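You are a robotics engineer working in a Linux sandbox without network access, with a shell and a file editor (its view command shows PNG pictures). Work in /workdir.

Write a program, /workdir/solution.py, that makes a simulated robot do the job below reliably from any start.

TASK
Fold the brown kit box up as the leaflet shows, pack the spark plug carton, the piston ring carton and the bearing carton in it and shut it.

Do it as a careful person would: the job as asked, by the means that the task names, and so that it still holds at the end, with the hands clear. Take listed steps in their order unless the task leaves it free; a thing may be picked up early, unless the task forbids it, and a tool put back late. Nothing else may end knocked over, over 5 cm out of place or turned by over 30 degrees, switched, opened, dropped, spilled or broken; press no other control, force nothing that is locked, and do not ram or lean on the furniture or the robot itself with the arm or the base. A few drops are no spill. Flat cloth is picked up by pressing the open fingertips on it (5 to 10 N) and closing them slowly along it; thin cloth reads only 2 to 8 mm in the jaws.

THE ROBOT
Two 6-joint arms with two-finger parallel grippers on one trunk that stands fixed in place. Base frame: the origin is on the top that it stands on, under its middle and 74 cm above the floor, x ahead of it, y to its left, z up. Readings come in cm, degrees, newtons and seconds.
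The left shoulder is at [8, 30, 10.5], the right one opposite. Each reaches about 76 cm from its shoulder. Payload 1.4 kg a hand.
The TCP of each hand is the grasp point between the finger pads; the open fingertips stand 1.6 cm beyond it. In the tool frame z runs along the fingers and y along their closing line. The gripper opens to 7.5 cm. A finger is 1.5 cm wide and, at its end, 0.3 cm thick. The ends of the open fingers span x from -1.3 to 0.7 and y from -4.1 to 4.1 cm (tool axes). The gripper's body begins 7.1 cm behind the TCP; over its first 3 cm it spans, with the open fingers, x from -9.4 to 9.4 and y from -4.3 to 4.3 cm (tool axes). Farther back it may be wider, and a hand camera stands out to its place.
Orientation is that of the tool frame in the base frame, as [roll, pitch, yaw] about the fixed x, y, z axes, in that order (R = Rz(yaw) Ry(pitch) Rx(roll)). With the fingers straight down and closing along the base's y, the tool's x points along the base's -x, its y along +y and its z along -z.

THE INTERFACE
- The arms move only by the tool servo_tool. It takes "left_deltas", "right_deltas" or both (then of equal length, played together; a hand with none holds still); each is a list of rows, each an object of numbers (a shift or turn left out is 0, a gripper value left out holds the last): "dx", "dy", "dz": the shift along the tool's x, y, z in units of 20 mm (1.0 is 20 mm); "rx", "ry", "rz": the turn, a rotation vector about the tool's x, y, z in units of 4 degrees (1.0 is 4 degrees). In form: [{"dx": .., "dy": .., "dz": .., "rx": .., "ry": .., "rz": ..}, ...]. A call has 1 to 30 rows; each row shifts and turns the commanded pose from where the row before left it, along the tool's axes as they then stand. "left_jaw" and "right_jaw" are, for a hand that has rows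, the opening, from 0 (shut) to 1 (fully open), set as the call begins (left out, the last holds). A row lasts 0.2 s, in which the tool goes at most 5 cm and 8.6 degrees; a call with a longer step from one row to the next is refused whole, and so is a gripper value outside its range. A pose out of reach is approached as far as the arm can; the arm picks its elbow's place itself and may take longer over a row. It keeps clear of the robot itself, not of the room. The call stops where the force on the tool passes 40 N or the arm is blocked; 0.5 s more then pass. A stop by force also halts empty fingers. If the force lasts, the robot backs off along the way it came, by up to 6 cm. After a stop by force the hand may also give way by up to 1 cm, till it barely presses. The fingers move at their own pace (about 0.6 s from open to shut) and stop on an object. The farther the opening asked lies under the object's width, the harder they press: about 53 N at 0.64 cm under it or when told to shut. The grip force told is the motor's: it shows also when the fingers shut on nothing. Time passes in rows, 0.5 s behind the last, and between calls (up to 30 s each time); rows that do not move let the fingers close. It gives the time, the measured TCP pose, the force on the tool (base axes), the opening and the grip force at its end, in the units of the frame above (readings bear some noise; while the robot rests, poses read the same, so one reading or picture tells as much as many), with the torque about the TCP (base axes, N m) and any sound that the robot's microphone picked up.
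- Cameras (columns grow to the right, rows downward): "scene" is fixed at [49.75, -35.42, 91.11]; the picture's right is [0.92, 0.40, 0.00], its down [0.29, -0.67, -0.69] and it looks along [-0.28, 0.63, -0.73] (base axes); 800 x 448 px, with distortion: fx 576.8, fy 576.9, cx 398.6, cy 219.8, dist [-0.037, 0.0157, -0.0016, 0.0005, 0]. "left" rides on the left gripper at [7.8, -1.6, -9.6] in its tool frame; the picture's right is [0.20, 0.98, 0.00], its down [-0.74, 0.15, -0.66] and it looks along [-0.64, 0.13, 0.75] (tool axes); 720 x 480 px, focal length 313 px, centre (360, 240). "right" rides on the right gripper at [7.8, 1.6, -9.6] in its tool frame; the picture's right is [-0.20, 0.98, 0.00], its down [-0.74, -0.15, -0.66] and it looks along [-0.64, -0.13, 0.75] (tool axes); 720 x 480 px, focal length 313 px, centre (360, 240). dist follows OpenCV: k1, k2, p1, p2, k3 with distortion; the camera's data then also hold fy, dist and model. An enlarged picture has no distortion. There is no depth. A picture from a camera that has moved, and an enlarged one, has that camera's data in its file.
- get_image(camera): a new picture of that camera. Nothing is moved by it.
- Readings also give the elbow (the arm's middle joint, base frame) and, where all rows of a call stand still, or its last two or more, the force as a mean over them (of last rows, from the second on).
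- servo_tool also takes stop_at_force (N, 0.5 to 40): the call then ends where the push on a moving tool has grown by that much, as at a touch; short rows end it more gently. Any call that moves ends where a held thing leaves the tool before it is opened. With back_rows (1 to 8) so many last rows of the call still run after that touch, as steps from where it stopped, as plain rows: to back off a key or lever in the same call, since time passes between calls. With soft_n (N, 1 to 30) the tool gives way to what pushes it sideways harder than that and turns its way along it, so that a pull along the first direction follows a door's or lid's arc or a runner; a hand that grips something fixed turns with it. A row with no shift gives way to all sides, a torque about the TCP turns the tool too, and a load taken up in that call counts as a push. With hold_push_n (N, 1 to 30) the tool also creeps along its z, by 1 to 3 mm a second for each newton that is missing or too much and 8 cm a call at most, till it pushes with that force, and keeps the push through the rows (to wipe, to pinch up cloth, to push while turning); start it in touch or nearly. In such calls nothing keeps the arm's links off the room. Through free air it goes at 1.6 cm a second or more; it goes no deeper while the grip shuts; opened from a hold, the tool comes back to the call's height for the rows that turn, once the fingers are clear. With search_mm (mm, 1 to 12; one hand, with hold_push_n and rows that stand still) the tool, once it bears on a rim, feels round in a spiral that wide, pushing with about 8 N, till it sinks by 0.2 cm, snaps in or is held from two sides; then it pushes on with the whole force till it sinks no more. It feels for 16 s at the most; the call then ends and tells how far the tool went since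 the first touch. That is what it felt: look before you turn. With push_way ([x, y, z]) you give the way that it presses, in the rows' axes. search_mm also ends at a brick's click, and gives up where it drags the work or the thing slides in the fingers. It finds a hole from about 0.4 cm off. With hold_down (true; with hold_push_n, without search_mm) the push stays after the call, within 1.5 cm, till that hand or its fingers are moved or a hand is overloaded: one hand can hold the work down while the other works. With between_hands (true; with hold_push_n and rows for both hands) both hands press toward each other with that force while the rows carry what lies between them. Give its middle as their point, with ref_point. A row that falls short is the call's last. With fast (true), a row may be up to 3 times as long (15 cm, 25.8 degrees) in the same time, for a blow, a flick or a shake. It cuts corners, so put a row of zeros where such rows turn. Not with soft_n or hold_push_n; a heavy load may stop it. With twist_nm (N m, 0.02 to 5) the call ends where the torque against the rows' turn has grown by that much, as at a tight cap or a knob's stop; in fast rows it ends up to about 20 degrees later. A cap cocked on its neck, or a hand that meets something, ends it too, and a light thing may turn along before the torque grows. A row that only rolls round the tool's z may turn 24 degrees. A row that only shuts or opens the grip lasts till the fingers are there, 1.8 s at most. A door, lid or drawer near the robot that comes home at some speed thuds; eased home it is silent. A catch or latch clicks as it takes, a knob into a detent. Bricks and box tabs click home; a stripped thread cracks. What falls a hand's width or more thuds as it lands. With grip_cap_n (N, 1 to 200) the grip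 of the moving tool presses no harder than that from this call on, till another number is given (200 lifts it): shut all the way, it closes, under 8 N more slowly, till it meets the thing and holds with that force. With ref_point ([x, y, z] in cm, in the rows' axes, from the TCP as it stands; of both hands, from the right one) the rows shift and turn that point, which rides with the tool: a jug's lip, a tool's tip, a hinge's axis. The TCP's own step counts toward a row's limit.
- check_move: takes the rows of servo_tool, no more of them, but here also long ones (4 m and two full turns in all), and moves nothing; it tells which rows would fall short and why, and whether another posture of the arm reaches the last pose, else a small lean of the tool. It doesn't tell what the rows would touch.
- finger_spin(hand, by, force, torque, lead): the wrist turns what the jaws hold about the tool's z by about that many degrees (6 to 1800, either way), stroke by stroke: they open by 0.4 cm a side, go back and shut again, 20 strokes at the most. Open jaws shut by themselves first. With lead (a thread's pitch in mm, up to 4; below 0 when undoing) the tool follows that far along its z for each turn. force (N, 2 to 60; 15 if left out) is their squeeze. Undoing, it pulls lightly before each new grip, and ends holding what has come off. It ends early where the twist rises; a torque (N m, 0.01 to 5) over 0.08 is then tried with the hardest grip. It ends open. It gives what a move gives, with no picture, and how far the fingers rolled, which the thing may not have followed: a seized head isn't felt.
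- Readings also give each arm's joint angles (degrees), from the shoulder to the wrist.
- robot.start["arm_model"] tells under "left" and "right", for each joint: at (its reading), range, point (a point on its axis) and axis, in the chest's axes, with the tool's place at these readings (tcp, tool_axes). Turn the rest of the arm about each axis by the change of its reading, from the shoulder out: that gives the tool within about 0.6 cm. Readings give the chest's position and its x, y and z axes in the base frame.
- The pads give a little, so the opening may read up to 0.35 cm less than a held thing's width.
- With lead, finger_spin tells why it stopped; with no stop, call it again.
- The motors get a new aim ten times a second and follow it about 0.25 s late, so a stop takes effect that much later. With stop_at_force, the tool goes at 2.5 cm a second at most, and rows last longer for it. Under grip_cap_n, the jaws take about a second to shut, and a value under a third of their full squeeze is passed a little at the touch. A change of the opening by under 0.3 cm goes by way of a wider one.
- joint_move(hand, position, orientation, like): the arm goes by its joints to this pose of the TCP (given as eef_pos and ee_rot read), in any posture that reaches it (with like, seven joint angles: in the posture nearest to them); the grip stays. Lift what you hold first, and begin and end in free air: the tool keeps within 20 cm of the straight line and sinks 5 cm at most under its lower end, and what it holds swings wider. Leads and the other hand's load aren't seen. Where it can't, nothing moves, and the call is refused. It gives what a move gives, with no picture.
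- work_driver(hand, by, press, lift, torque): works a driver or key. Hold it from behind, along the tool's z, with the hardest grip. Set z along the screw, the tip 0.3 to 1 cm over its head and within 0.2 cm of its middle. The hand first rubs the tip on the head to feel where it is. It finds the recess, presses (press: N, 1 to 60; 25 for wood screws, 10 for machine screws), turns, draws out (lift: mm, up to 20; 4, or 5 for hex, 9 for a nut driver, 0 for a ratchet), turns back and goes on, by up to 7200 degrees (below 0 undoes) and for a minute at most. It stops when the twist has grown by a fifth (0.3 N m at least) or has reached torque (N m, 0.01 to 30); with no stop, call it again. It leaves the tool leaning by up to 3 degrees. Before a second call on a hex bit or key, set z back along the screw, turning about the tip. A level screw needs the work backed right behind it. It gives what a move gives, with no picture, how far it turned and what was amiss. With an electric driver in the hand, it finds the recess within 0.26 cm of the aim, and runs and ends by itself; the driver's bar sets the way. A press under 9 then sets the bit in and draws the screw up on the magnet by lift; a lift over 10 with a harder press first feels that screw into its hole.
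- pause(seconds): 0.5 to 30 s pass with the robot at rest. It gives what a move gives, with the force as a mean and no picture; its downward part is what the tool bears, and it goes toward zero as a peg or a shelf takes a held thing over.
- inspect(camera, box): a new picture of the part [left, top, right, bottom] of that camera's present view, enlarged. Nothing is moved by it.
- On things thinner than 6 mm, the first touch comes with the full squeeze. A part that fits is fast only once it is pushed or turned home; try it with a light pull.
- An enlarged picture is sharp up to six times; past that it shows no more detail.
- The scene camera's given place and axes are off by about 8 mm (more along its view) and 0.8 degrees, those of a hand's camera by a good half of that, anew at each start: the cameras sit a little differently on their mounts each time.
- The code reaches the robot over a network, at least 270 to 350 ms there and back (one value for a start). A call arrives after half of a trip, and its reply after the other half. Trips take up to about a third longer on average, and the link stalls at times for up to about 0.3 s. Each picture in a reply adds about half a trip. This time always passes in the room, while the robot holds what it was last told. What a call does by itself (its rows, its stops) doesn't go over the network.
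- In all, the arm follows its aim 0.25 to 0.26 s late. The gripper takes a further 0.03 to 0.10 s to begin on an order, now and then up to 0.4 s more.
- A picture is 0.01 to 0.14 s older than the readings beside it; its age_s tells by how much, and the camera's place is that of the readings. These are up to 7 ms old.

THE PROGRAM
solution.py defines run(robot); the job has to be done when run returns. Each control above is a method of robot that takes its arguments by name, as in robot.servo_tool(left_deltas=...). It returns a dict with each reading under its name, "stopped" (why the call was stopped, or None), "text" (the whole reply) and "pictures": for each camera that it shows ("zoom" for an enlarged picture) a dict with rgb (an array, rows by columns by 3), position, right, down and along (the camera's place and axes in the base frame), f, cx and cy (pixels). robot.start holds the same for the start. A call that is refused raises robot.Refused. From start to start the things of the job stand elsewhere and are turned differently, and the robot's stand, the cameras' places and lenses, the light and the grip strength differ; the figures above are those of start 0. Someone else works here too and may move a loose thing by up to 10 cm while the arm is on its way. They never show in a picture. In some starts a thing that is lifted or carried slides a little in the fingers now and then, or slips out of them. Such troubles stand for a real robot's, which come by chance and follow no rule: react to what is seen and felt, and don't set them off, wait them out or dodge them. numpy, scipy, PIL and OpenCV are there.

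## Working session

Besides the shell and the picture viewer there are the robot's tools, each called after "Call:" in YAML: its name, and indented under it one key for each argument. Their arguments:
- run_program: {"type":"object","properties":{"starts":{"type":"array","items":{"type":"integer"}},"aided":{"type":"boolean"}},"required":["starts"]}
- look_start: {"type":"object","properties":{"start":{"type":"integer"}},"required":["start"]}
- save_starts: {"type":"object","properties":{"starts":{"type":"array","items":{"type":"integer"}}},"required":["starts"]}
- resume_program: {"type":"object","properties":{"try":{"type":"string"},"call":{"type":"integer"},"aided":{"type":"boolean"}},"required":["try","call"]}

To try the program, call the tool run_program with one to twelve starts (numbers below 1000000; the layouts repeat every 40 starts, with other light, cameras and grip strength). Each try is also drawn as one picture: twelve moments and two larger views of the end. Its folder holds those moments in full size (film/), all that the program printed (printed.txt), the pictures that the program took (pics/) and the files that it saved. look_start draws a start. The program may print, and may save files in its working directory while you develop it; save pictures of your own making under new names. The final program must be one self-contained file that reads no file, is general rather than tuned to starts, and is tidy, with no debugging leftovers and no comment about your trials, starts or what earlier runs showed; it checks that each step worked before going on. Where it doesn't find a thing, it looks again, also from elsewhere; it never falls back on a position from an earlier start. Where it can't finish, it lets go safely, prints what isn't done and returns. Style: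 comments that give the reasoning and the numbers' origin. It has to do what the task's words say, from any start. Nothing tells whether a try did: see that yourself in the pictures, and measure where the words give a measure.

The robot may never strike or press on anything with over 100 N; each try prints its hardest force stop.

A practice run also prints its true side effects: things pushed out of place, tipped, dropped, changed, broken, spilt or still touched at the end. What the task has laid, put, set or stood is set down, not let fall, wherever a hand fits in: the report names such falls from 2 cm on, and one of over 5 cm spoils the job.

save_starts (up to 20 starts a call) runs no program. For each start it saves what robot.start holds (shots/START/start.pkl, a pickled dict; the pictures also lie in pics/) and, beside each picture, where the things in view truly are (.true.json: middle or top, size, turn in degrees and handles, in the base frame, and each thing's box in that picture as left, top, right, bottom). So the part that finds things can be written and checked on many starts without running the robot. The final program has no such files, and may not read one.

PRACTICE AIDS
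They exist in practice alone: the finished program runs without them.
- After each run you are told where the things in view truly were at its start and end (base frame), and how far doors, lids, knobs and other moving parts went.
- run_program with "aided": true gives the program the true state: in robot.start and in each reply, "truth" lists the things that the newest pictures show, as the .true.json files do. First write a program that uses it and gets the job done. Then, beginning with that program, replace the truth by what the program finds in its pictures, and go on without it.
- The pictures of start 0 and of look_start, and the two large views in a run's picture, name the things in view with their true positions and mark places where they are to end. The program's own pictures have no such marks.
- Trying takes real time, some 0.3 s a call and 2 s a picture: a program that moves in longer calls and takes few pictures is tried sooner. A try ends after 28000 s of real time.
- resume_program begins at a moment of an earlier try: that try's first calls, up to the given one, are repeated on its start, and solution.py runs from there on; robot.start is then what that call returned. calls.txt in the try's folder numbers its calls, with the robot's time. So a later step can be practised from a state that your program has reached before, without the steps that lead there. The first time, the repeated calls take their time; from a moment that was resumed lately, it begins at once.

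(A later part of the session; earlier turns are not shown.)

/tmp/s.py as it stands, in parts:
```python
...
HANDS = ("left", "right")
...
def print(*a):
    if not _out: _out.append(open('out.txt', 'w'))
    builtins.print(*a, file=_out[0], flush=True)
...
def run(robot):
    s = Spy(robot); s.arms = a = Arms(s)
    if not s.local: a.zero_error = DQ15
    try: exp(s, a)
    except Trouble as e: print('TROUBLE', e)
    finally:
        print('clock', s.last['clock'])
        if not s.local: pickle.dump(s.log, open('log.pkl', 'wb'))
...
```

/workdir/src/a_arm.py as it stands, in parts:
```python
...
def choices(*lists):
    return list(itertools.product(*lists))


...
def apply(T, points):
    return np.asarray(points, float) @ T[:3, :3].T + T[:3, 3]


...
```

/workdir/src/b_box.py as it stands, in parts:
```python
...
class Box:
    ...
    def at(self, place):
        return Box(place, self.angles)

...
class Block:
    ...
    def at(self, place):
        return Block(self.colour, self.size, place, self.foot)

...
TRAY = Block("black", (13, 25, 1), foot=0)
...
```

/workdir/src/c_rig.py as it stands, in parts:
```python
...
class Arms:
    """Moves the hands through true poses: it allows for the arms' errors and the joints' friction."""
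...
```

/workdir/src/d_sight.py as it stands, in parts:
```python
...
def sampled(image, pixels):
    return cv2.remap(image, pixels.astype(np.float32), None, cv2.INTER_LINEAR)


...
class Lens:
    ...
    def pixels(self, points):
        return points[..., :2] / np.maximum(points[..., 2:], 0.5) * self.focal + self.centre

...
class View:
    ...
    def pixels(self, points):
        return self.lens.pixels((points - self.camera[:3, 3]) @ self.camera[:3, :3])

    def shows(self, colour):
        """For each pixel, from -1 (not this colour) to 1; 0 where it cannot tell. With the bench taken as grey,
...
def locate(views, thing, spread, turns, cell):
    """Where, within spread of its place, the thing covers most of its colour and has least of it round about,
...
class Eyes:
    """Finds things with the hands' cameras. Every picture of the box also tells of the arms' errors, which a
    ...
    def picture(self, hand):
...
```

```bash
cd /workdir && cat sim.py ls.py lb.py; cat st.py
```

```text
"""local replica: python3 sim.py START [solution.py]"""
import mujoco,numpy as np,json,glob,sys,os,runpy,cv2,pickle,collections
from scipy.spatial.transform import Rotation as Rot
from kin import ik,fk
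import plan
S=lambda *a:' '.join('%.6f'%(v/100) for v in np.ravel(a))
SD={'left':1,'right':-1}
def model(box,tray,mu=.8,mf=1.,kc=.02):
    meshes=[];H={}
    def prism(name,P,o):
        P=np.array(P,float)-o
        if len(P)==2: return f'<geom name="{name}" class="card" type="box" pos="{S(*P.mean(0),0)}" size="{S(*abs(P[1]-P[0])/2,.15)}"/>'
        meshes.append(f'<mesh name="{name}" vertex="{S([[*p,z] for p in P for z in(-.15,.15)])}"/>');return f'<geom name="{name}" class="card" type="mesh" mesh="{name}"/>'
    def panel(name,o,po,axis,P,length,kids=''):
        H[name]=length
        return f'<body name="{name}" pos="{S(o[0]-po[0],o[1]-po[1],0)}"><joint name="{name}" axis="{axis}" stiffness="{kc*length}" damping="{.0004*length}" armature="{3e-6*length}" frictionloss="{.048*kc*length}" solimpfriction=".999 .9999 .001" solreffriction=".004 1" range="-90 178"/>{prism(name,P,o)}{kids}</body>'
    b=''.join(prism(f'base{i}',P,(0,0)) for i,P in enumerate(([(-9.15,-6.03),(9.15,6.9)],[(-9.15,-6.9),(9.15,-6.48)])));wings=''
    for n,s in(('left',-1),('right',1)):
        o=(9.15*s,0)
        ears=''.join(panel(f'{n} {m} ear',(9.15*s,6.57*t),o,f'{t} 0 0',np.array([(10,6.57),(9.4,7.3),(9.4,12.55),(13.25,12.55),(14.3,10.55),(14.3,6.57)])*(s,t),4.9) for m,t in(('front',-1),('back',1)))
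        b+=panel(n+' side',o,(0,0),f'0 {-s} 0',[(9.15*s,-6.57),(14.46*s,6.57)],13.1,ears)
        wings+=panel(n+' lid wing',(8.68*s,18),(0,12.22),f'0 {-s} 0',np.array([(8.7,12.9),(10.3,13.7),(11.7,15.2),(13.2,17.8),(13.2,22.55),(8.7,24.3)])*(s,1),11.4)
    b+=panel('front wall',(0,-6.9),(0,0),'-1 0 0',[(-9.25,-6.9),(9.25,-12.21)],18.4,panel('wall top',(0,-12.21),(0,-6.9),'-1 0 0',[(-8.85,-12.21),(8.85,-12.88)],17.7,panel('inner wall',(0,-12.88),(0,-12.21),'-1 0 0',[(-8.82,-12.88),(8.82,-12.88),(8.55,-17.95),(-8.55,-17.95)],17.6,''.join(prism(f'tab{k}',[(3.3*k,-17.95),(6.75*k,-18.25)],(0,-12.88)) for k in(1,-1)))))
    b+=panel('back wall',(0,6.9),(0,0),'1 0 0',[(-9.15,6.9),(9.15,12.22)],18.3,panel('lid',(0,12.22),(0,6.9),'1 0 0',[(-8.68,12.22),(8.68,25.02)],17.6,wings+panel('lid flap',(0,25.02),(0,12.22),'1 0 0',[(-8.2,25.02),(8.2,25.02),(7.05,29.5),(-7.05,29.5)],16.4)))
    w=f'<body name="base" pos="{S(box[0],box[1],.15)}" euler="0 0 {box[2]}"><freejoint name="base"/>{b}</body>'
    rim=''.join(f'<geom type="box" pos="{S(x,y,.5)}" size="{S(a,c,.5)}" mass=".02" rgba=".2 .2 .2 1"/>' for x,y,a,c in((6.35,0,.15,12.5),(-6.35,0,.15,12.5),(0,12.35,6.5,.15),(0,-12.35,6.5,.15)))
    w+=f'<body name="spares tray" pos="{S(tray[0],tray[1],0)}" euler="0 0 {tray[2]}"><freejoint/><geom type="box" pos="0 0 .002" size=".065 .125 .002" mass=".1" rgba=".2 .2 .2 1"/>{rim}</body>'
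    a=np.radians(tray[2])
    for n,y,sz,c in(('spark plug',8.2,(8.6,2.2,2.2),'1 1 0'),('piston ring',.4,(5.6,5.6,1.7),'0 0 1'),('bearing',-8,(4.4,3.4,2),'0 1 0')):
        w+=f'<body name="{n} carton" pos="{S(tray[0]-y*np.sin(a),tray[1]+y*np.cos(a),.4+sz[2]/2)}" euler="0 0 {tray[2]}"><freejoint/><geom type="box" size="{S(np.array(sz)/2)}" mass=".06" rgba="{c} 1"/></body>'
    eq=act=''
    for k in(1,-1): meshes.append(f'<mesh name="f{k}" vertex="{S([(x,k*y,1.6-z) for x,t,z in((.6,.3,0),(-.6,.3,0),(.7,1.7,5.6),(-5.6,1,5.6),(-2,2,5.6),(.7,2.2,8.7),(-6.5,2.2,8.7)) for y in(0,t)])}"/>')
    for h,s in SD.items():
        def link(i,pos,ax,m,com,fr,kids):
            sp=''.join(f'<geom class="arm" size="{S(p[3])}" pos="{S(p[:3]*(1,s,1)+((4.4,0,16.6) if i==6 else 0))}"/>' for p in plan.P[plan.L==i] if not(i==6 and p[2]>-6))
            return f'<body name="{h}{i}" pos="{S(pos)}" gravcomp="1"><joint name="{h}{i}" axis="{ax}" armature="{.032 if i<4 else .002}" frictionloss="{fr}" damping="{5 if i<4 else 1.5}" solimpfriction=".99 .999 .001"/><inertial pos="{S(com)}" mass="{m}" diaginertia=".001 .001 .001"/>{sp}{kids}</body>'
        f=''.join(f'<body name="{h} finger{k}" pos=".044 0 .166" gravcomp="1"><joint name="{h}f{k}" type="slide" axis="0 {k} 0" range="0 .0375" armature="1" damping="30" solreflimit=".005 1"/><geom class="arm" type="mesh" mesh="f{k}" mass=".07" priority="2" friction="{mf} .003" condim="4" rgba=".3 .3 .35 1"/></body>' for k in(1,-1))
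        e=np.radians(13.76)
        w+=link(1,(6,30*s,10.5),'0 0 1',.3,(0,0,0),.45,link(2,(2,0,0),'0 1 0',1.4,(0,0,13),.7,link(3,(0,0,26.4),'0 1 0',1,(-5,0,12),.8,link(4,(-25.23*np.sin(e),0,25.23*np.cos(e)),'0 1 0',.45,(-4,0,6),.1,link(5,(0,0,7.4),'-1 0 0',.4,(0,0,1),.06,link(6,(0,0,0),'0 0 1',.6,(0,0,7),.05,f))))))
        eq+=f'<joint joint1="{h}f1" joint2="{h}f-1" solref=".004 1" solimp=".99 .999 .001"/>'
        act+=''.join(f'<position joint="{h}{i}" kp="{80 if i<4 else 10}"/>' for i in range(1,7))+f'<position joint="{h}f1" kp="30000" kv="300" forcerange="-80 80"/>'
    eq+=''.join(f'<joint name="{n}" joint1="{n}" polycoef="1.5708 0 0 0 0" active="false" solref=".005 1" solimp=".99 .999 .001"/>' for n in('front wall','wall top','inner wall'))
    xml=f'''<mujoco><option timestep=".002" cone="elliptic" impratio="10" integrator="implicitfast" noslip_iterations="2"><flag multiccd="enable"/></option><default><geom friction=".4" solref=".005 1" solimp=".98 .999 .001" contype="1" conaffinity="3"/><default class="card"><geom density="200" friction="{mu}" rgba=".8 .6 .35 1"/></default><default class="arm"><geom contype="2" conaffinity="0" rgba=".7 .7 .8 1"/></default></default>
<asset>{''.join(meshes)}</asset><worldbody><geom type="plane" size="1 1 1" priority="1" rgba=".5 .55 .5 1"/><geom class="arm" type="cylinder" size=".022 .3" pos="0 0 .31"/>{w}</worldbody><equality>{eq}</equality><actuator>{act}</actuator></mujoco>'''
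    return mujoco.MjModel.from_xml_string(xml),H
def layout(n):
    T={}
    for f in glob.glob(f'/workdir/shots/{n%40}/pics/*.true.json'):
        for t in json.load(open(f))['things']: T[t['name']]=t
    g=lambda k:(*T[k]['centre'][:2],T[k]['yaw']) if k in T else (25,45,0)
    return g('brown kit box'),g('spares tray')
class Sim:
    class Refused(Exception):pass
    def __init__(s,box,tray,err=0,seed=0,**k):
        s.m,s.len=model(box,tray,**k);s.H=list(s.len);s.kc=k.get('kc',.02);s.peak=np.zeros(len(s.H));m=s.m;s.ji=[m.joint(n).id for n in s.H];s.d=d=mujoco.MjData(m);s.hi=np.array([m.joint(n).qposadr[0] for n in s.H]);s.rng=np.random.default_rng(seed)
        s.qi={h:[m.joint(f'{h}{i}').qposadr[0] for i in range(1,7)] for h in SD};s.ci={'left':0,'right':7};s.cmd={};s.jaw={h:1 for h in SD}
        s.off={h:s.rng.normal(0,1,3)*err*(1,1,.6) if 0 else s.rng.normal(0,1,3)*err*np.array([1,1,.6]) for h in SD}
        for h in SD:
            s.cmd[h]=fk(np.array([.5,25.3,76.8,78.6,89.6,.6]),SD[h]);d.qpos[s.qi[h]]=d.ctrl[s.ci[h]:s.ci[h]+6]=s.toq(s.cmd[h],h)
            d.joint(h+'f1').qpos=d.joint(h+'f-1').qpos=d.ctrl[s.ci[h]+6]=.0375
        s.frames=[];s.touch=collections.Counter();s.snd='';s.worst=9;s.wait(.1);s.start=s.rep()
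    def toq(s,T,h):
        T=T.copy();T[:3,3]+=s.off[h];q=np.radians(ik(T,SD[h])[0]);k=SD[h];return np.array([-q[0]*k,q[1],q[2],q[3],k*(q[4]-np.pi/2),-k*q[5]])
    def read(s,h):
        q=np.degrees(s.d.qpos[s.qi[h]]);k=SD[h];q=np.array([-q[0]*k,q[1],q[2],q[3],90+k*q[4],-k*q[5]]);T=fk(q,k);T[:3,3]-=s.off[h];return T,q
    def wait(s,t,goal={}):
        m,d=s.m,s.d;n=max(1,round(t/.02));c0=d.ctrl.copy()
        for i in range(n):
            for h in SD:
                c=s.ci[h]
                if h in goal: d.ctrl[c:c+6]=c0[c:c+6]+(goal[h]-c0[c:c+6])*(i+1)/n
                x=d.joint(h+'f1').qpos[0];lim=m.actuator_forcerange[c+6,1]/30000+.0012
                d.ctrl[c+6]=np.clip(d.ctrl[c+6]+np.clip((s.jaw[h]*.0375 if s.jaw[h] else -.003)-d.ctrl[c+6],-.0012,.0012),x-lim,x+lim)
            mujoco.mj_step(m,d,10)
            a=np.degrees(d.qpos[s.hi]);r=np.degrees(m.qpos_spring[s.hi])
            s.peak=np.maximum(s.peak,abs(a));el=19+.32*np.maximum(s.peak,28);Ty=s.kc*.575*np.array([s.len[n] for n in s.H])*(1+.25*np.clip((70-s.peak)/40,0,1))
            r=r+np.maximum(a-el-r,0)*.01;r=np.where(a>-12,np.clip(r,a-el*1.15,np.maximum(a+16,0)),np.minimum(r,a+28))
            m.qpos_spring[s.hi]=np.radians(r);m.jnt_stiffness[s.ji]=Ty/np.radians(el)
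            if not s.__dict__.get('clicked'):
                g=lambda n:np.degrees(d.joint(n).qpos[0]);f,t,w=g('front wall'),g('wall top'),g('inner wall')
                if f>83 and f+t+w>267 and t>78: s.clicked=1;s.snd='\nsound: click'
            if i%5==4:
                for j,c in enumerate(d.contact):
                    f=np.zeros(6);mujoco.mj_contactForce(m,d,j,f);a,b=sorted(m.body(m.geom_bodyid[g]).name for g in c.geom)
                    if (a[-1].isdigit() and 'finger' not in a or b[-1].isdigit() and 'finger' not in b) and f[0]>.05: s.touch[a,b]=max(s.touch[a,b],round(float(f[0]),1))
    def contacts(s):
        m,d=s.m,s.d;o=collections.Counter()
        for j,c in enumerate(d.contact):
            f=np.zeros(6);mujoco.mj_contactForce(m,d,j,f);o['/'.join(sorted(m.body(m.geom_bodyid[g]).name for g in c.geom))]+=f[0]
        return {k:round(float(v),1) for k,v in o.items() if v>.3 and 'world' not in k and 'tray' not in k}
    def rep(s,text=''):
        m,d=s.m,s.d;r=dict(stopped=None,clock=d.time,pictures={},truth=[])
        if s.touch: text+='\nARM TOUCH '+str(dict(s.touch));s.touch.clear()
        r['text']='clock'+text+s.snd;s.snd=''
        for h in SD:
            T,q=s.read(h);jp,jr=np.zeros((2,3,m.nv));mujoco.mj_jac(m,d,jp,jr,T[:3,3]/100,m.body(h+'6').id);dof=[m.joint(f'{h}{i}').dofadr[0] for i in range(1,7)];c=s.ci[h]
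            F=-np.linalg.solve(np.r_[jp,jr][:,dof].T,d.actuator_force[c:c+6])
            r.update({h+'_eef_pos':T[:3,3].round(2).tolist(),h+'_ee_rot':Rot.from_matrix(T[:3,:3]).as_euler('xyz',degrees=True).round(1).tolist(),h+'_contact_force':F[:3].round(1).tolist(),h+'_ft_torque':F[3:].round(2).tolist(),h+'_opening':round(float(d.joint(h+'f1').qpos[0])*200,2),h+'_grasp_force':round(abs(float(d.actuator_force[c+6]))/2,1),h+'_joint angles':np.insert(q,2,0).tolist()})
        for n in['base','spares tray','spark plug carton','piston ring carton','bearing carton']:
            R=d.body(n).xmat.reshape(3,3);r['truth'].append(dict(name=n.replace('base','brown kit box'),centre=(d.body(n).xpos*100).round(1).tolist(),yaw=round(float(np.degrees(np.arctan2(R[1,0],R[0,0])))),tilt=round(float(np.degrees(np.arccos(min(1,R[2,2])))))))
        r['truth']+=[dict(name='brown kit box '+n,now=round(float(np.degrees(d.qpos[i])),1)) for n,i in zip(s.H,s.hi)]
        return r
    def servo_tool(s,**k):
        hs=[h for h in SD if h+'_deltas' in k];s.wait(.15);text='';worst=(.5,'')
        for h in hs:
            s.jaw[h]=k.get(h+'_jaw',s.jaw[h])
            if 'grip_cap_n' in k: s.m.actuator_forcerange[s.ci[h]+6]=np.array([-2,2])*min(42,k['grip_cap_n'])
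        assert len(k[hs[0]+'_deltas'])<=30
        for i in range(len(k[hs[0]+'_deltas'])):
            for h in hs:
                r=k[h+'_deltas'][i];D=np.eye(4);D[:3,3]=[2*r.get(a,0) for a in('dx','dy','dz')];v=[4*r.get(a,0) for a in('rx','ry','rz')];D[:3,:3]=Rot.from_rotvec(v,degrees=True).as_matrix()
                if np.linalg.norm(v)>8.6 or np.linalg.norm(D[:3,3])>5: raise s.Refused('row too long')
                s.cmd[h]=s.cmd[h]@D;mg,q=plan.margins([s.cmd[h]],SD[h]);ap=plan.apart([s.cmd['left']],[s.cmd['right']])[0]
                worst=min(worst,(min(mg.min(),ap),f'\nTIGHT {h} row {i} q{q[0].round()} joint,reach,own {mg[0].round(1)} apart {ap:.1f}'))
                if mg[0,:2].min()<0: text='\n'+h+' hand out of reach'
            if text:
                for h in hs: s.cmd[h]=s.read(h)[0]
                break
            s.wait(.2,{h:s.toq(s.cmd[h],h) for h in hs})
        s.wait(.25);r=s.rep(text+worst[1]);s.wait(.15);return r
    def pause(s,seconds): s.wait(min(seconds,2));return s.rep()
    def get_image(s,camera): s.wait(.2);return dict(s.rep(),pictures={camera:None})
    def check_move(s,**k): return dict(text='every row is in reach')
    def snap(s,label='',az=-30,el=20,dist=55,at=(0,0,5),fov=38):
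        """view in the box frame: az 0 looks from +x"""
        m,d=s.m,s.d;R=d.body('base').xmat.reshape(3,3);yaw=np.arctan2(R[1,0],R[0,0]);a,e=np.radians(az)+yaw,np.radians(el);w,h=320,240
        u=-np.array([np.cos(a)*np.cos(e),np.sin(a)*np.cos(e),np.sin(e)]);p=d.body('base').xpos+Rot.from_euler('z',yaw).apply(at)/100-u*dist/100
        rt=np.cross(u,[0,0,1]);rt/=np.linalg.norm(rt);dn=np.cross(u,rt);f=w/2/np.tan(np.radians(fov/2));xx,yy=np.meshgrid(np.arange(w)-w/2,np.arange(h)-h/2)
        V=(u+xx[...,None]*rt/f+yy[...,None]*dn/f).reshape(-1,3);g=np.zeros(w*h,'i4');D=np.zeros(w*h);N=np.zeros(w*h*3)
        for i in range(m.ngeom): n=m.body(m.geom_bodyid[i]).name;m.geom_group[i]=3 if n[-1] in'12345' and 'finger' not in n or m.geom_type[i]==5 else 0
        mujoco.mj_multiRay(m,d,p,V.ravel(),np.array([1,1,1,0,0,0],'u1'),1,-1,g,D,N,w*h,10)
        im=(m.geom_rgba[g,2::-1]*(.55+.45*N.reshape(-1,3)@(-u*.4+rt*.45+[0,0,.7]))[:,None]*255).clip(0,255).reshape(h,w,3).astype('u1');g=g.reshape(h,w)
        im[1:][g[1:]!=g[:-1]]=0;im[:,1:][g[:,1:]!=g[:,:-1]]=0;im=np.ascontiguousarray(im);cv2.putText(im,label,(3,14),0,.45,(0,255,255),1);s.frames.append(im)
    def film(s):
        F=s.frames
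        if F: F=F+[F[0]*0]*(-len(F)%4);cv2.imwrite('/workdir/v/a.png',np.vstack([np.hstack(F[i:i+4]) for i in range(0,len(F),4)]))
    def fold(s,rest,lock=False):
        for n,a in rest.items():
            for k,i in zip(s.H,s.hi):
                if k.endswith(n): s.d.qpos[i],s.m.qpos_spring[i]=np.radians(np.broadcast_to(a,2));s.peak[s.H.index(k)]=(abs(np.ravel(a)[-1])+19)/.68
        s.d.eq_active[-3:]=lock;s.wait(.5);s.start=s.rep()
"""ls.py exp.py [k=v ...]: run an experiment on the replica; exp.py may define setup(**k)->Sim"""
import sys,os,runpy,subprocess
sys.path.insert(0,'/workdir');import sim
d=f'/tmp/ls{os.getpid()}';os.makedirs(d);subprocess.run(['/workdir/mk',sys.argv[1],d+'/s.py']);os.chdir(d)
P={k:eval(v) for k,v in (a.split('=',1) for a in sys.argv[2:])}
g=runpy.run_path('s.py',dict(P=P,Sim=sim.Sim,layout=sim.layout));r=g['setup']()
try: g['run'](r)
finally: r.film();print(open('out.txt').read())
"""lb.py exp.py k=[values] ...: sweep on the replica, prints lines starting with RES (and TROUBLE)"""
import sys,os,runpy,subprocess,itertools,multiprocessing as mp
os.environ['OMP_NUM_THREADS']=os.environ['OPENBLAS_NUM_THREADS']='1'
sys.path.insert(0,'/workdir');import sim
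S=f'/tmp/lb{os.getpid()}.py';subprocess.run(['/workdir/mk',sys.argv[1],S])
G={k:(lambda v:list(v) if isinstance(v,(list,range)) else [v])(eval(v)) for k,v in (a.split('=',1) for a in sys.argv[2:])}
seeds=G.pop('seed',[0])
def one(P):
    d=f'/tmp/ls{os.getpid()}';os.makedirs(d,exist_ok=True);os.chdir(d)
    g=runpy.run_path(S,dict(P=P,Sim=sim.Sim,layout=sim.layout));r=g['setup']();r.snap=lambda *a,**k:0;g['run'](r)
    t=open('out.txt').read()
    return ' '.join(l.replace('RES ','') for l in t.split('\n') if l.startswith(('RES','TROUBLE')))+('*' if 'ARM TOUCH' in t else '')
C=[dict(zip(G,v)) for v in itertools.product(*G.values())]
with mp.Pool(2) as p: R=p.map(one,[dict(c,seed=s) for c in C for s in seeds],1)
for i,c in enumerate(C): print(' '.join(f'{k}={v}' for k,v in c.items() if len(G[k])>1),':',' | '.join(R[i*len(seeds):(i+1)*len(seeds)]))
import subprocess,sys,time
exec(subprocess.run('cat src/[a-e]_*.py',shell=True,capture_output=True,text=True).stdout)
xs=np.arange(16,33,2);ys=np.arange(-12,41,4);yaws=np.arange(-180,180,15)
def free(b,F):
    c=b.corners();w=np.einsum('fij,nj->fni',F[:,:3,:3],c)+F[:,None,:3,3];ok=(w[...,0].max(1)<44)&(w[...,1].min(1)>-23)&(w[...,1].max(1)<62)&(w[...,0].min(1)>-8)
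    up=c[:,2]>.6
    if up.any():
        for p,r in(((0,0),7),((6,30),8),((6,-30),8)): ok&=np.linalg.norm(w[:,up,:2]-p,axis=2).min(1)>r
    return ok
def show(name,b,scripts):
    t=time.time();Pl=np.array(list(itertools.product(ys,yaws,xs)));F=np.array([planar(x,y,w) for y,w,x in Pl]);ok=free(b,F)&free(b.folded({'left side':76,'right side':76}),F);r=np.full(len(F),-9.)
    r[ok]=np.max([script_room(s,F[ok]) for s in scripts],0).clip(-8,9);r=r.reshape(len(ys),len(yaws),-1).max(2)
    print(name,'%.1fs'%(time.time()-t),'\n    -180  -90   0     90')
    for y,l in zip(ys,r):
        if l.max()>1: print('%3d'%y,''.join(' ' if v==-9 else '.' if v<1 else str(int(v)) for v in l))
pr=itertools.product
def why(script,place):
    held={};o=[]
    for n,(h,aims,*_) in enumerate(script):
        if not aims: continue
        q=postures(aims,[planar(*place)],h)[0];c=ball_centres(q,h);i,j=OWN_PAIRS;own=np.linalg.norm(c[:,i]-c[:,j],axis=2)-BALL_RADIUS[i]-BALL_RADIUS[j]
        jm=np.minimum(q-JOINT_MIN,JOINT_MAX-q)/4;a,k=np.unravel_index(jm.argmin(),jm.shape);o.append((jm.min(),f's{n}.{a} q{k+1}={q[a,k]:.0f}'))
        a,k=np.unravel_index(own.argmin(),own.shape);o.append((own.min(),f's{n}.{a} own{BALLS[i[k],:4].astype(int)}{BALLS[j[k],:4].astype(int)}'))
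        by=FAR_LIMIT+3.5+.6*c[...,2]-c[...,0]-BALL_RADIUS;a,k=np.unravel_index(by.argmin(),by.shape);o.append((by.min(),f's{n}.{a} far{c[a,k].round()}'))
        o.append(((q[:,2].min()-14)**2/510,f's{n} stretch'))
        if OTHER[h] in held: o.append((arms_gap({h:q,OTHER[h]:held[OTHER[h]]}).min(),f's{n} gap'))
        held[h]=q[-1]
    print(place,'; '.join('%.1f %s'%v for v in sorted(o)[:4]))
if __name__=='__main__':
    b=Box((0,0,0))
    for n in('left side','right side'):
        show(n,b,[pinch_up(b,n,h,f,t/2,y)+scoop_over(b.folded({n:15}),n,h,f,t,y) for h,f,t,y in pr(HANDS,(1,-1),(0,-20,20),(-3,3))])
    b=b.folded({'left side':76,'right side':76})
    for e,n,h in((-1,'front','right'),(1,'back','left')):
        show(n,b,[pin_down(OTHER[h],f,-13*e,20*e)+wipe_ear(b,f'left {n} ear',h,e,30)+wipe_ear(b,f'right {n} ear',h,e,30) for f in(1,-1)])
```

View /workdir/start0/pics/000_scene.png

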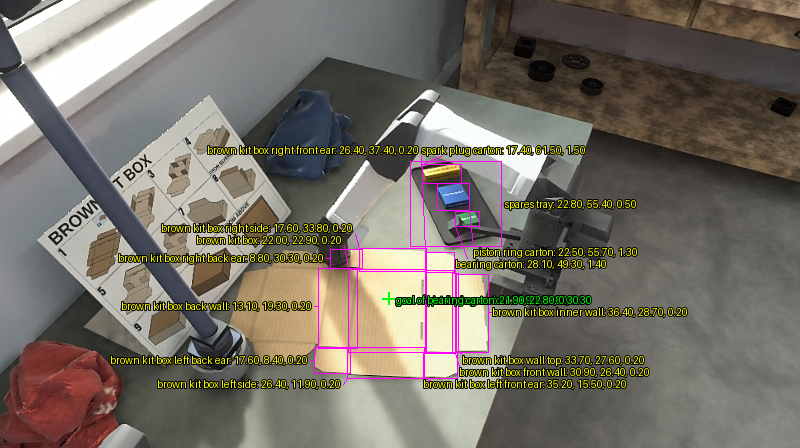

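```bash
cd /workdir && cat > lay.py <<'E'
import json,glob,numpy as np
for n in range(40):
    T={}
    for f in glob.glob(f'shots/{n}/pics/*.true.json'):
        for t in json.load(open(f))['things']: T[t['name']]=t
    g=lambda k:'%3.0f %3.0f %4.0f'%(*T[k]['centre'][:2],T[k]['yaw']) if k in T else '     ?      '
    oth=[(k[:8],np.round(t.get('centre',t.get('top',[0,0]))[:2]).astype(int).tolist()) for k,t in T.items() if not any(w in k for w in('box','tray','carton'))]
    print(n,'|',g('brown kit box'),'|',g('spares tray'),'|',*oth)
E
python3 lay.py; cat x/sv.py
```

```text
0 |  22  23  112 |  23  55   41 |
1 |  16  -7  103 |  24  30 -151 |
2 |  20  -7   59 |  30  23  155 |
3 |  21 -16   85 |  29  12   97 |
4 |  24 -35   97 |  27   4 -110 |
5 |  15   4  -75 |  29 -20   87 | ('blue wor', [57, -30]) ('red work', [57, 50])
6 |  26 -37   63 |      ?       |
7 |  16   7  -94 |  24 -27    7 | ('red work', [57, 40]) ('blue wor', [57, -40])
8 |  19  13  -59 |  24 -14   87 | ('blue wor', [57, -20])
9 |  20  -5   58 |  27  19  -90 |
10 |  17   8  -88 |  27 -25 -130 | ('blue wor', [57, -30]) ('red work', [57, 50])
11 |  26 -38 -160 |  25   6   53 |
12 |  25 -20  105 |  29  14  104 |
13 |  22  -7   92 |  31  29    4 |
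14 |  18  47  -12 |  21   6   -3 | ('blue wor', [57, 0])
15 |  27 -10  138 |  32  26   13 |
16 |  22 -20   95 |  18  14   96 |
17 |  21  -2 -163 |  29  32 -134 |
18 |  22 -22  108 |  24  11  -56 |
19 |  26  -1 -164 |  24  37 -170 |
20 |  29  12 -149 |      ?       |
21 |  20   4 -129 |  27 -34    0 | ('red work', [57, 40]) ('blue wor', [57, -40])
22 |  18   6  -82 |  25 -33  -12 | ('red work', [57, 40]) ('blue wor', [57, -40])
23 |  20 -15   93 |  20  12  -84 |
24 |  16   4 -114 |  28 -24   80 | ('blue wor', [57, -30]) ('red work', [57, 50])
25 |  24 -22  102 |  15  14  -95 |
26 |  20 -12  155 |  24  23  180 |
27 |  22 -22   72 |  22   8 -119 |
28 |  22 -39 -175 |  18   7 -159 |
29 |  23  -9   74 |  29  23 -137 |
30 |  20  -9   70 |  24  18  -84 |
31 |  22 -49  144 |  18  -3   16 |
32 |  30 -31 -165 |      ?       |
33 |  18  10  -77 |  24 -28 -171 | ('blue wor', [57, -30]) ('red work', [57, 50])
34 |  27 -27 -156 |  30  22  -91 |
35 |  16  47  176 |  27   5   20 | ('blue wor', [57, 0])
36 |  22 -20   95 |  27   9    6 |
37 |  25 -26  163 |  24  15  -78 |
38 |  18  -6  104 |  26  25  167 |
39 |  21  -5  125 |  30  29 -165 |
FINGER = vec(*[(x, y, TIP - back) for x, thick, back in ((0.7, 0.4, 0), (-0.7, 0.4, 0), (0.8, 2.2, 5.6), (-5.6, 1, 5.6), (0.8, 2.4, 8.7), (-7, 2.4, 8.7)) for y in (0, thick)])
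PALM = vec(*itertools.product((-9.4, 1), (-4.5, 4.5), (-6.8, -11)))
def camera_pose(p):
    return pose(Rotation.from_matrix(np.c_[p['right'],p['down'],p['along']]).as_matrix(),p['position'])
def pix(p,c): return c[...,:2]/np.maximum(c[...,2:],.5)*p['f']+(p['cx']-.5,p['cy']-.5)
def free_mask(p,mount,opening):
    m=np.ones(p['rgb'].shape[:2],'u1')
    for part in(PALM,FINGER+opening/2*Y,(FINGER+opening/2*Y)*(1,-1,1)):
        cv2.fillConvexPoly(m,cv2.convexHull(pix(p,apply(np.linalg.inv(mount),part)).astype('i4')),0)
    return cv2.erode(m,np.ones((25,25)),borderValue=0)
def view_postures():
    q=np.random.default_rng(0).uniform((-50,-20,30,-15,35,-105),(85,75,135,55,145,105),(40000,6));q[:,3]=180-q[:,1:4].sum(1)
    high=link_frames(q,'left')[:,6,2]@vec(0,0,TIP,1);q=q[(high>6)&(high<30)]
    return q[own_room(q,'left')>2]
def exp(s,a):
    a.zero_error={h:np.zeros(6) for h in HANDS};Q=view_postures();print(len(Q))
    pic=s.start['pictures'];mount={h:np.linalg.inv(a.pose(h))@camera_pose(pic[h]) for h in HANDS}
    def sees(h,pts,opening=OPEN):
        F=link_frames(Q,h)[:,6]*(1,SIDE[h],1,1)@mount[h];c=np.einsum('fij,fni->fnj',F[:,:,:3],pts-F[:,None,:,3]);u=pix(pic[h],c).astype(int).clip(0,(719,479))
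        d=pts-F[:,None,:,3];return (free_mask(pic[h],mount[h],opening)[u[...,1],u[...,0]]>0)&(-d[...,2]>.5*np.linalg.norm(d,axis=2))
    def go(h,w,jaw=OPEN):
        w=w-99*(arms_gap({h:Q,OTHER[h]:a.posture(OTHER[h])})<5);k=w.argmax();a.travel(h,tool_pose(Q[k],h),jaw=jaw);s.see(h);print(len(s.log)-1,h,Q[k].round(),round(w[k],2));return k
    G=vec(*itertools.product(range(10,43,4),range(-64,65,4),[0]))
    for h in 2*HANDS:
        S=sees(h,G);k=go(h,S.sum(1)-abs(Q-a.posture(h)).max(1)/10);G=G[~S[k]];print(len(G))
        if not len(G): break
    b=s.box();C=b.corners();t=s.truth.get('spares tray')
    for h in HANDS:
        a.travel(OTHER[h],parked(OTHER[h]));n=sees(h,C).mean(1);used=[a.posture(h)]
        if n.max()<.25: continue
        high=link_frames(Q,h)[:,6,2,3];f=lambda q:np.c_[q[:,:3],q[:,1:4].sum(1),q[:,4],q[:,5]/2]
        for i in range(8):
            far=np.linalg.norm(f(Q)[:,None]-f(np.array(used)),axis=2).min(1)
            used.append(Q[go(h,(far-high)/100+10*np.minimum(n,.35),(OPEN,OPEN,3,0)[i%4])])
        T=apply(planar(*t['centre'][:2],t['yaw']),vec(*itertools.product((-7,0,7),(-13,0,13),[1])));n=sees(h,T).mean(1)
        if n.max()>.8: go(h,n-high/200-abs(Q-a.posture(h)).max(1)/1000)
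if __name__=='__main__':
    import pickle;ims=[]
    for n in(3,22):
        st=pickle.load(open(f'/workdir/shots/{n}/start.pkl','rb'));a=Arms(type('R',(),dict(start=st)))
        for h in HANDS:
            p=st['pictures'][h];M=np.linalg.inv(a.pose(h))@camera_pose(p);builtins.print(M[:3,3],p['f']);m=free_mask(p,M,7.5);im=p['rgb'][...,::-1].copy();im[m!=cv2.erode(m,None)]=0,0,255;ims.append(im)
    cv2.imwrite('/workdir/v/a.png',cv2.resize(np.vstack([np.hstack(ims[:2]),np.hstack(ims[2:])]),None,fx=.7,fy=.7));builtins.print(len(view_postures()))
```

```bash
cd /workdir && cat > vt2.py <<'E'
import pickle,glob,subprocess,sys
exec(subprocess.run('cat src/[a-d]_*.py',shell=True,capture_output=True,text=True).stdout)
rows=[]
for n,idx in((24,(0,1,5,14)),(31,(0,1,2,3)),(29,(0,1,13,14))):
    L=pickle.load(open(f'runs/049_start{n}/log.pkl','rb'))
    class R: start=dict(L[0]['read'],pictures=L[0]['pics']);get_image=lambda camera:dict(pictures=R.e['pics'])
    a=Arms(R);ey=Eyes(a);E=[e for e in L[1:] if e['pics']]
    def pic(e): R.e=e;a.reply=e['read'];return ey.picture(list(e['pics'])[0])
    V=[pic(e) for e in E]
    rows+=[np.hstack([V[i].rgb[...,::-1] for i in idx]),np.hstack([np.dstack([V[i].shows('brown')*127+128]*3) for i in idx])]
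cv2.imwrite('v/a.png',cv2.resize(np.vstack(rows),None,fx=.45,fy=.45,interpolation=cv2.INTER_AREA))
E
python3 vt2.py
```

```text
[ WARN:0@8.564] global loadsave.cpp:1063 imwrite_ Unsupported depth image for selected encoder is fallbacked to CV_8U.
```

View /workdir/v/a.png

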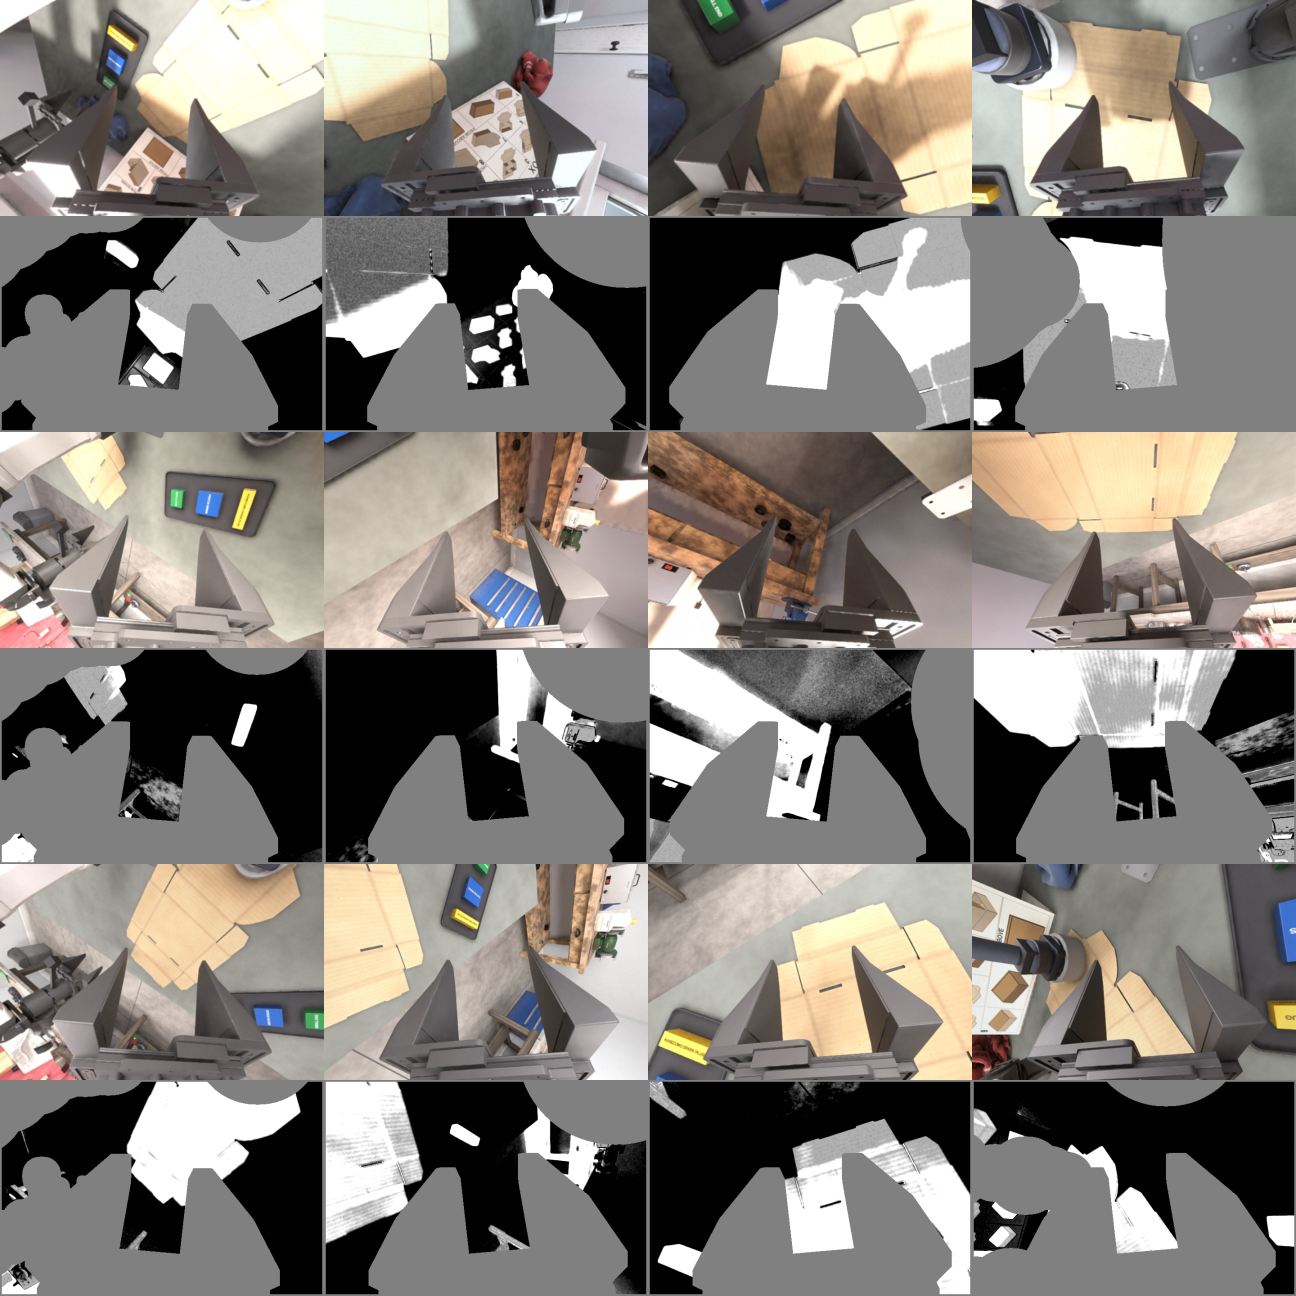

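```bash
cd /workdir && cat > vt3.py <<'E'
import pickle,glob,subprocess,sys
exec(subprocess.run('cat src/[a-d]_*.py',shell=True,capture_output=True,text=True).stdout)
np.set_printoptions(precision=3,suppress=True,linewidth=200)
for d in sorted(glob.glob('runs/049*')):
    L=pickle.load(open(d+'/log.pkl','rb'));tr={}
    for e in L: tr.update(e['truth'])
    class R: start=dict(L[0]['read'],pictures=L[0]['pics']);get_image=lambda camera:dict(pictures=R.e['pics'])
    a=Arms(R);ey=Eyes(a);E=[e for e in L[1:] if e['pics']]
    def pic(e): R.e=e;a.reply=e['read'];return ey.picture(list(e['pics'])[0])
    V=[pic(e) for e in E];t=tr['spares tray'];o=[]
    for v in V:
        f,sc=locate([v],TRAY.at((*t['centre'][:2],t['yaw'])),5,np.arange(-12,13,3),.3)
        if sc<.3: continue
        g=lambda xs:v.pixels(apply(f.frame,choices(xs,range(-11,12),[.4])))[None]
        r=[]
        for px in g((-5.3,5.3)),g((-8,8)):
            c=(sampled(v.rgb,px)[0][sampled(v.free,px)[0]>0]+3)/v.grey;l=c.sum(1,keepdims=True);c/=l;r+=['%3.0f %3.0f'%(np.median(l)/3,1000*np.median(c[:,1]-1/3))]
        o.append('/'.join(r))
    print(d[-2:],' | '.join(o[:6]),[max(np.percentile(v.rgb[...,0],99.9) for v in V if v.hand==h).round() for h in HANDS])
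E
python3 vt3.py 2>&1 | sed 's/np.float[0-9]*//g'
```

```text
14  89 -12/155  -1 |  76  -9/136   2 |  96 -12/164  -1 |  72  -8/130   3 |  92  -8/163   3 |  93  -8/155   2 [(255.0), (255.0)]
15  72  -8/134   3 |  84  -9/131  -1 |  79 -10/144   1 |  87 -10/150   1 |  85  -9/146   1 |  80 -11/152   1 [(255.0), (255.0)]
t2 106  -7/187   4 | 112 -10/186   1 | 103 -10/185   1 | 126 -10/216   1 | 116 -10/129  -1 | 114 -10/199   1 [(255.0), (255.0)]
24  95  -6/111   4 |  79  -7/100   2 | 118  -8/164   2 |  65  -3/172   8 [(255.0), (255.0)]
29  96  -7/173   4 |  99 -10/176   1 |  98 -11/159   0 |  93 -10/156   0 [(255.0), (255.0)]
31  97  -7/173   4 |  92  -4/170   7 |  75  -3/129   7 | 104  -4/175   7 |  97  -7/151   4 [(255.0), (255.0)]
t4 101  -7/181   4 |  99  -2/168   9 | 103  -3/174   8 | 104  -3/184   8 [(255.0), (251.0)]
t7  57 -10/ 95   1 |  50 -10/103   1 |  63 -10/105   1 |  50 -10/107   2 |  61 -10/116   2 [(255.0), (255.0)]
```

```bash
cd /workdir && tail -12 x/r11.py | cut -c1-420; cut -c1-175 runs/039*/out.txt | head -30; echo; cut -c1-175 runs/041*/out.txt | tail -42
```

```text
def front(b,f):
    t=P.get('t',10);y=P.get('y',-2);pin=pin_down('left',f,P.get('py',3),-35,P.get('pf',22));A,B,C=crease_top(b.folded({'front wall':36}),'right',-1,t,y)
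    away=[Step('left',[pin[1].aims[0],moved(pin[0].aims[0],planar(0,3,0)),moved(pin[0].aims[0],planar(0,13,0))],step=3)]
    back=[Step('left',[moved(pin[0].aims[0],planar(0,3,0))],step=3),pin[1]]
    return pin+lead_front(b,'right',-1,t,y)+A+away+B+back+C+roll(b,'right',-1,t)
def exp(s,a):
    j=job(s,a);k=[0]
    def note(st):
        k[0]+=1
        if k[0]>3: s.see('left');s.say('st%d'%k[0],st.hand)
    j.eyes.note=note
    j.work(lambda b:[p+roll(b,'right',-1,t)+lift_pin(p) for t in(0,10) for f in FLIPS for p in[pin_down('left',f,4.5,-35,22)]]);j.park('left');j.park('right');j.look('inner wall','wall top');s.zoom(apply(j.box.frame,(0,0,4)),18,'z')
4 look | [22.6,-2.3,0.2] 1.0  wt=6 lbe=82 iw=24 rfe=86 lfe=84 ls=89 rbe=83 fw=9 
goal [26. -1.  0.] [4.58] here 1.4
12 look | [25.0,-0.9,0.2] 0.0  wt=6 lbe=81 iw=24 rfe=86 lfe=84 ls=84 rbe=83 fw=9 rs=91 
20 look | [25.0,-0.9,0.2] 0.0  wt=6 lbe=81 iw=23 rfe=86 lfe=91 ls=81 rbe=83 fw=8 
28 look | [25.0,-0.9,0.2] 0.0  wt=6 lbe=81 iw=23 rfe=99 lfe=91 rbe=83 fw=8 rs=77 
36 look | [24.8,-1.0,0.2] 0.0  wt=6 lbe=81 iw=23 rfe=99 lfe=91 ls=90 rbe=83 fw=8 rs=77 
43 look | [24.1,-0.9,0.2] 0.0  wt=6 lbe=81 iw=23 rfe=99 lfe=91 ls=89 rbe=83 fw=8 rs=91 
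goal [22. -7. 20.] [1.27] here -0.6
50 st6 l c[9.9,-1.0,8.2] r[9.8,-1.1,7.3] F[-0.8,1.2,-1.5] o3.01 | [20.9,-6.7,0.2] 19.0  rs=91 rfe=99 rbe=83 fw=8 wt=6 lfe=91 iw=23 lbe=81 ls=89 
51 look | [20.9,-6.7,0.2] 19.0  wt=6 lbe=81 iw=23 rfe=99 lfe=91 ls=89 rbe=83 fw=8 rs=91 
53 st7 l c[-0.0,2.5,8.3] r[0.1,2.4,7.8] F[0.6,-1.5,-0.2] o0.5 | [20.9,-6.7,0.2] 19.0  lbe=81 rbe=83 ls=89 rs=91 lfe=91 rfe=99 fw=8 wt=6 iw=23 
55 st8 l c[-0.6,13.2,-6.1] r[-0.1,3.6,-0.7] F[-0.5,1.0,23.1] o0.5 | [20.9,-6.7,0.1] 19.0  lbe=81 rbe=83 ls=89 rs=91 rfe=99 lfe=91 fw=8 wt=6 
57 st9 r c[-1.4,-16.9,5.1] r[-1.4,-16.9,5.7] F[0.3,-0.2,0.7] o3.01 | [20.9,-6.7,0.1] 19.0  iw=23 lbe=81 rbe=83 wt=6 ls=89 fw=8 rs=91 rfe=99 lfe=91 
59 st10 r c[-1.4,-13.5,2.8] r[-1.1,-13.6,3.2] F[1.7,-2.5,0.9] o3.02 | [20.9,-6.7,0.1] 19.0  iw=25 wt=7 fw=11 lbe=81 rbe=83 lfe=91 ls=89 rs=91 rfe=99 
61 st11 r c[-1.4,-14.2,2.4] r[-1.3,-14.0,2.7] F[-0.1,1.0,-0.4] o0.23 | [20.9,-6.7,0.1] 19.0  iw=31 wt=10 fw=12 lbe=81 rbe=83 lfe=91 ls=89 rs=91 rfe=99 
63 st12 r c[-0.6,-5.1,8.7] r[-1.2,-7.0,8.2] F[-1.3,-4.4,-7.0] o0.23 | [20.9,-6.8,0.3] 19.0 2 iw=9 wt=3 bw=2 fw=86 lbe=81 rbe=83 lfe=91 ls=89 rfe=99 rs=91 
65 st13 r c[-1.3,-12.8,6.5] r[-1.3,-12.2,6.4] F[1.7,5.5,-5.7] o0.23 | [20.9,-6.9,0.4] 19.0 2 iw=12 wt=2 bw=2 fw=45 lbe=81 rbe=83 lfe=91 ls=89 rs=91 rfe=99 
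67 st14 r c[-1.3,-12.7,6.5] r[-1.2,-11.9,6.0] F[-0.1,-0.0,-0.3] o3.53 | [20.9,-7.0,0.1] 19.0  iw=18 wt=5 fw=45 lbe=81 rbe=83 lfe=91 ls=89 rs=91 rfe=99 
69 st15 r c[-1.3,-11.0,3.4] r[-1.2,-11.1,3.6] F[-0.2,0.5,1.6] o3.53 | [20.9,-7.0,0.1] 19.0  wt=5 iw=18 fw=43 lbe=81 rbe=83 lfe=91 rfe=99 ls=89 rs=91 
71 st16 r c[-1.3,-11.0,3.4] r[-1.2,-11.1,3.6] F[0.2,-0.2,0.7] o0.23 | [20.9,-7.0,0.1] 19.0  wt=3 iw=3 fw=41 lbe=81 rbe=83 lfe=91 rfe=99 ls=89 rs=91 
73 st17 l c[0.1,15.7,8.3] r[0.1,15.5,8.1] F[-0.0,-1.6,1.0] o0.5 | [20.9,-6.9,0.2] 19.0  wt=4 iw=3 fw=41 lfe=91 rfe=99 lbe=81 rbe=83 
76 st18 r c[-0.7,-10.0,-1.6] r[-1.2,-12.0,1.6] F[-0.1,-1.5,11.4] o0.25 | [20.6,-6.8,0.2] 20.0 1 iw=19 wt=108 fw=12 lfe=91 rfe=100 rbe=83 lbe=81 ls=89 
78 st19 r c[-1.1,-12.3,1.6] r[-1.2,-12.4,2.0] F[0.5,0.9,-0.1] o0.23 | [20.3,-6.6,0.3] 20.0 1 iw=10 wt=71 fw=15 lfe=91 rfe=98 rbe=83 lbe=81 
80 st20 l c[0.6,5.2,8.3] r[0.7,5.2,7.5] F[0.2,2.4,-1.1] o0.5 | [20.3,-6.6,0.2] 20.0  iw=10 wt=71 fw=15 lfe=91 rbe=83 lbe=81 rfe=98 rs=91 ls=89 
82 st21 l c[0.2,12.8,-6.1] r[0.6,3.2,-0.7] F[-0.3,2.3,23.7] o0.5 | [20.2,-6.6,0.1] 20.0  iw=8 wt=72 fw=16 rbe=83 lfe=91 lbe=81 rfe=98 rs=91 ls=89 
  ! 83 ['the right forearm leant on something, up to 18 N']
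84 st22 r c[-0.8,-10.6,4.4] r[-1.1,-11.0,4.3] F[-1.7,-3.9,-4.3] o0.23 | [20.2,-6.6,0.1] 19.0  iw=8 wt=63 fw=42 rbe=83 lfe=91 lbe=81 rfe=98 rs=91 ls=89 
  ! 85 ['the right forearm leant on something, up to 14 N']
86 st23 r c[-0.8,-11.8,2.9] r[-1.0,-11.8,3.3] F[3.0,0.4,1.8] o0.22 | [20.2,-6.6,0.1] 19.0  iw=6 wt=64 fw=30 rbe=83 lfe=91 lbe=81 rfe=98 rs=91 ls=89 
88 st24 r c[-0.8,-11.8,2.9] r[-0.6,-11.8,3.3] F[1.7,1.1,0.6] o3.02 | [20.2,-6.6,0.1] 19.0  iw=12 wt=62 fw=30 rbe=83 lfe=91 lbe=81 rfe=98 rs=91 ls=89 

3 look | [19.8,-6.2,0.2] 19.0  wt=63 fw=52 lfe=89 rfe=90 ls=89 rs=91 iw=30 
8 st4 r c[0.6,-8.3,3.9] r[0.8,-8.4,3.9] F[1.4,-1.7,0.1] o7.51 | [19.8,-6.2,0.1] 19.0  wt=64 fw=60 iw=30 lbe=81 rfe=90 rbe=83 lfe=89 ls=89 rs=91 
10 st5 r c[-0.2,-4.0,7.8] r[0.4,-5.1,7.2] F[0.7,-9.2,3.1] o7.51 | [19.8,-6.2,0.1] 19.0  wt=63 iw=30 fw=90 lbe=81 rbe=83 rfe=92 lfe=91 ls=89 rs=91 
12 st6 r c[0.0,-3.6,6.3] r[0.5,-5.1,5.5] F[0.3,-7.3,0.4] o5.04 | [19.8,-6.2,0.1] 19.0  wt=63 iw=30 fw=90 lbe=81 rbe=83 rfe=93 lfe=93 ls=89 rs=91 
14 st7 r c[0.6,-3.2,5.3] r[0.4,-5.5,4.6] F[-2.3,-7.6,2.1] o3.42 | [19.8,-6.1,0.1] 19.0  wt=75 iw=33 fw=91 lbe=81 rbe=83 rfe=94 lfe=94 ls=89 rs=91 
16 st8 r c[1.3,-2.0,1.3] r[0.6,-5.3,1.4] F[1.8,-7.0,9.2] o3.46 | [19.8,-6.1,0.1] 19.0  iw=52 fw=90 wt=97 rfe=92 lbe=81 rbe=83 lfe=92 rs=91 ls=90 
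18 st9 r c[1.2,-4.9,1.6] r[0.6,-6.6,1.5] F[1.7,-2.3,1.0] o0.85 | [19.8,-6.1,0.1] 19.0  fw=90 iw=109 wt=71 rfe=90 lbe=81 rbe=83 lfe=90 ls=89 rs=91 
  ! 19 ['heard: click, click']
20 st10 r c[0.6,-6.7,2.9] r[0.5,-6.9,2.8] F[-0.1,0.1,-1.2] o3.04 | [19.8,-6.1,0.1] 19.0  wt=80 iw=99 fw=90 rfe=90 lbe=81 rbe=83 lfe=90 ls=89 rs=91 
22 st11 r c[0.6,-6.7,8.8] r[0.5,-6.9,8.7] F[0.3,-0.5,-2.2] o3.04 | [19.8,-6.1,0.1] 19.0  wt=80 lbe=81 rbe=83 iw=99 fw=90 rfe=90 lfe=90 ls=89 rs=91 
24 st12 l c[-0.0,3.9,8.3] r[0.1,4.0,8.3] F[-0.3,0.4,-1.1] o0.5 | [19.8,-6.1,0.2] 19.0  wt=81 iw=99 fw=90 rfe=90 lbe=81 lfe=90 rbe=83 ls=89 rs=91 
27 look | [19.8,-6.1,0.2] 19.0  wt=81 fw=90 lfe=90 rfe=90 rs=91 rbe=83 iw=99 
clock 666.5
```

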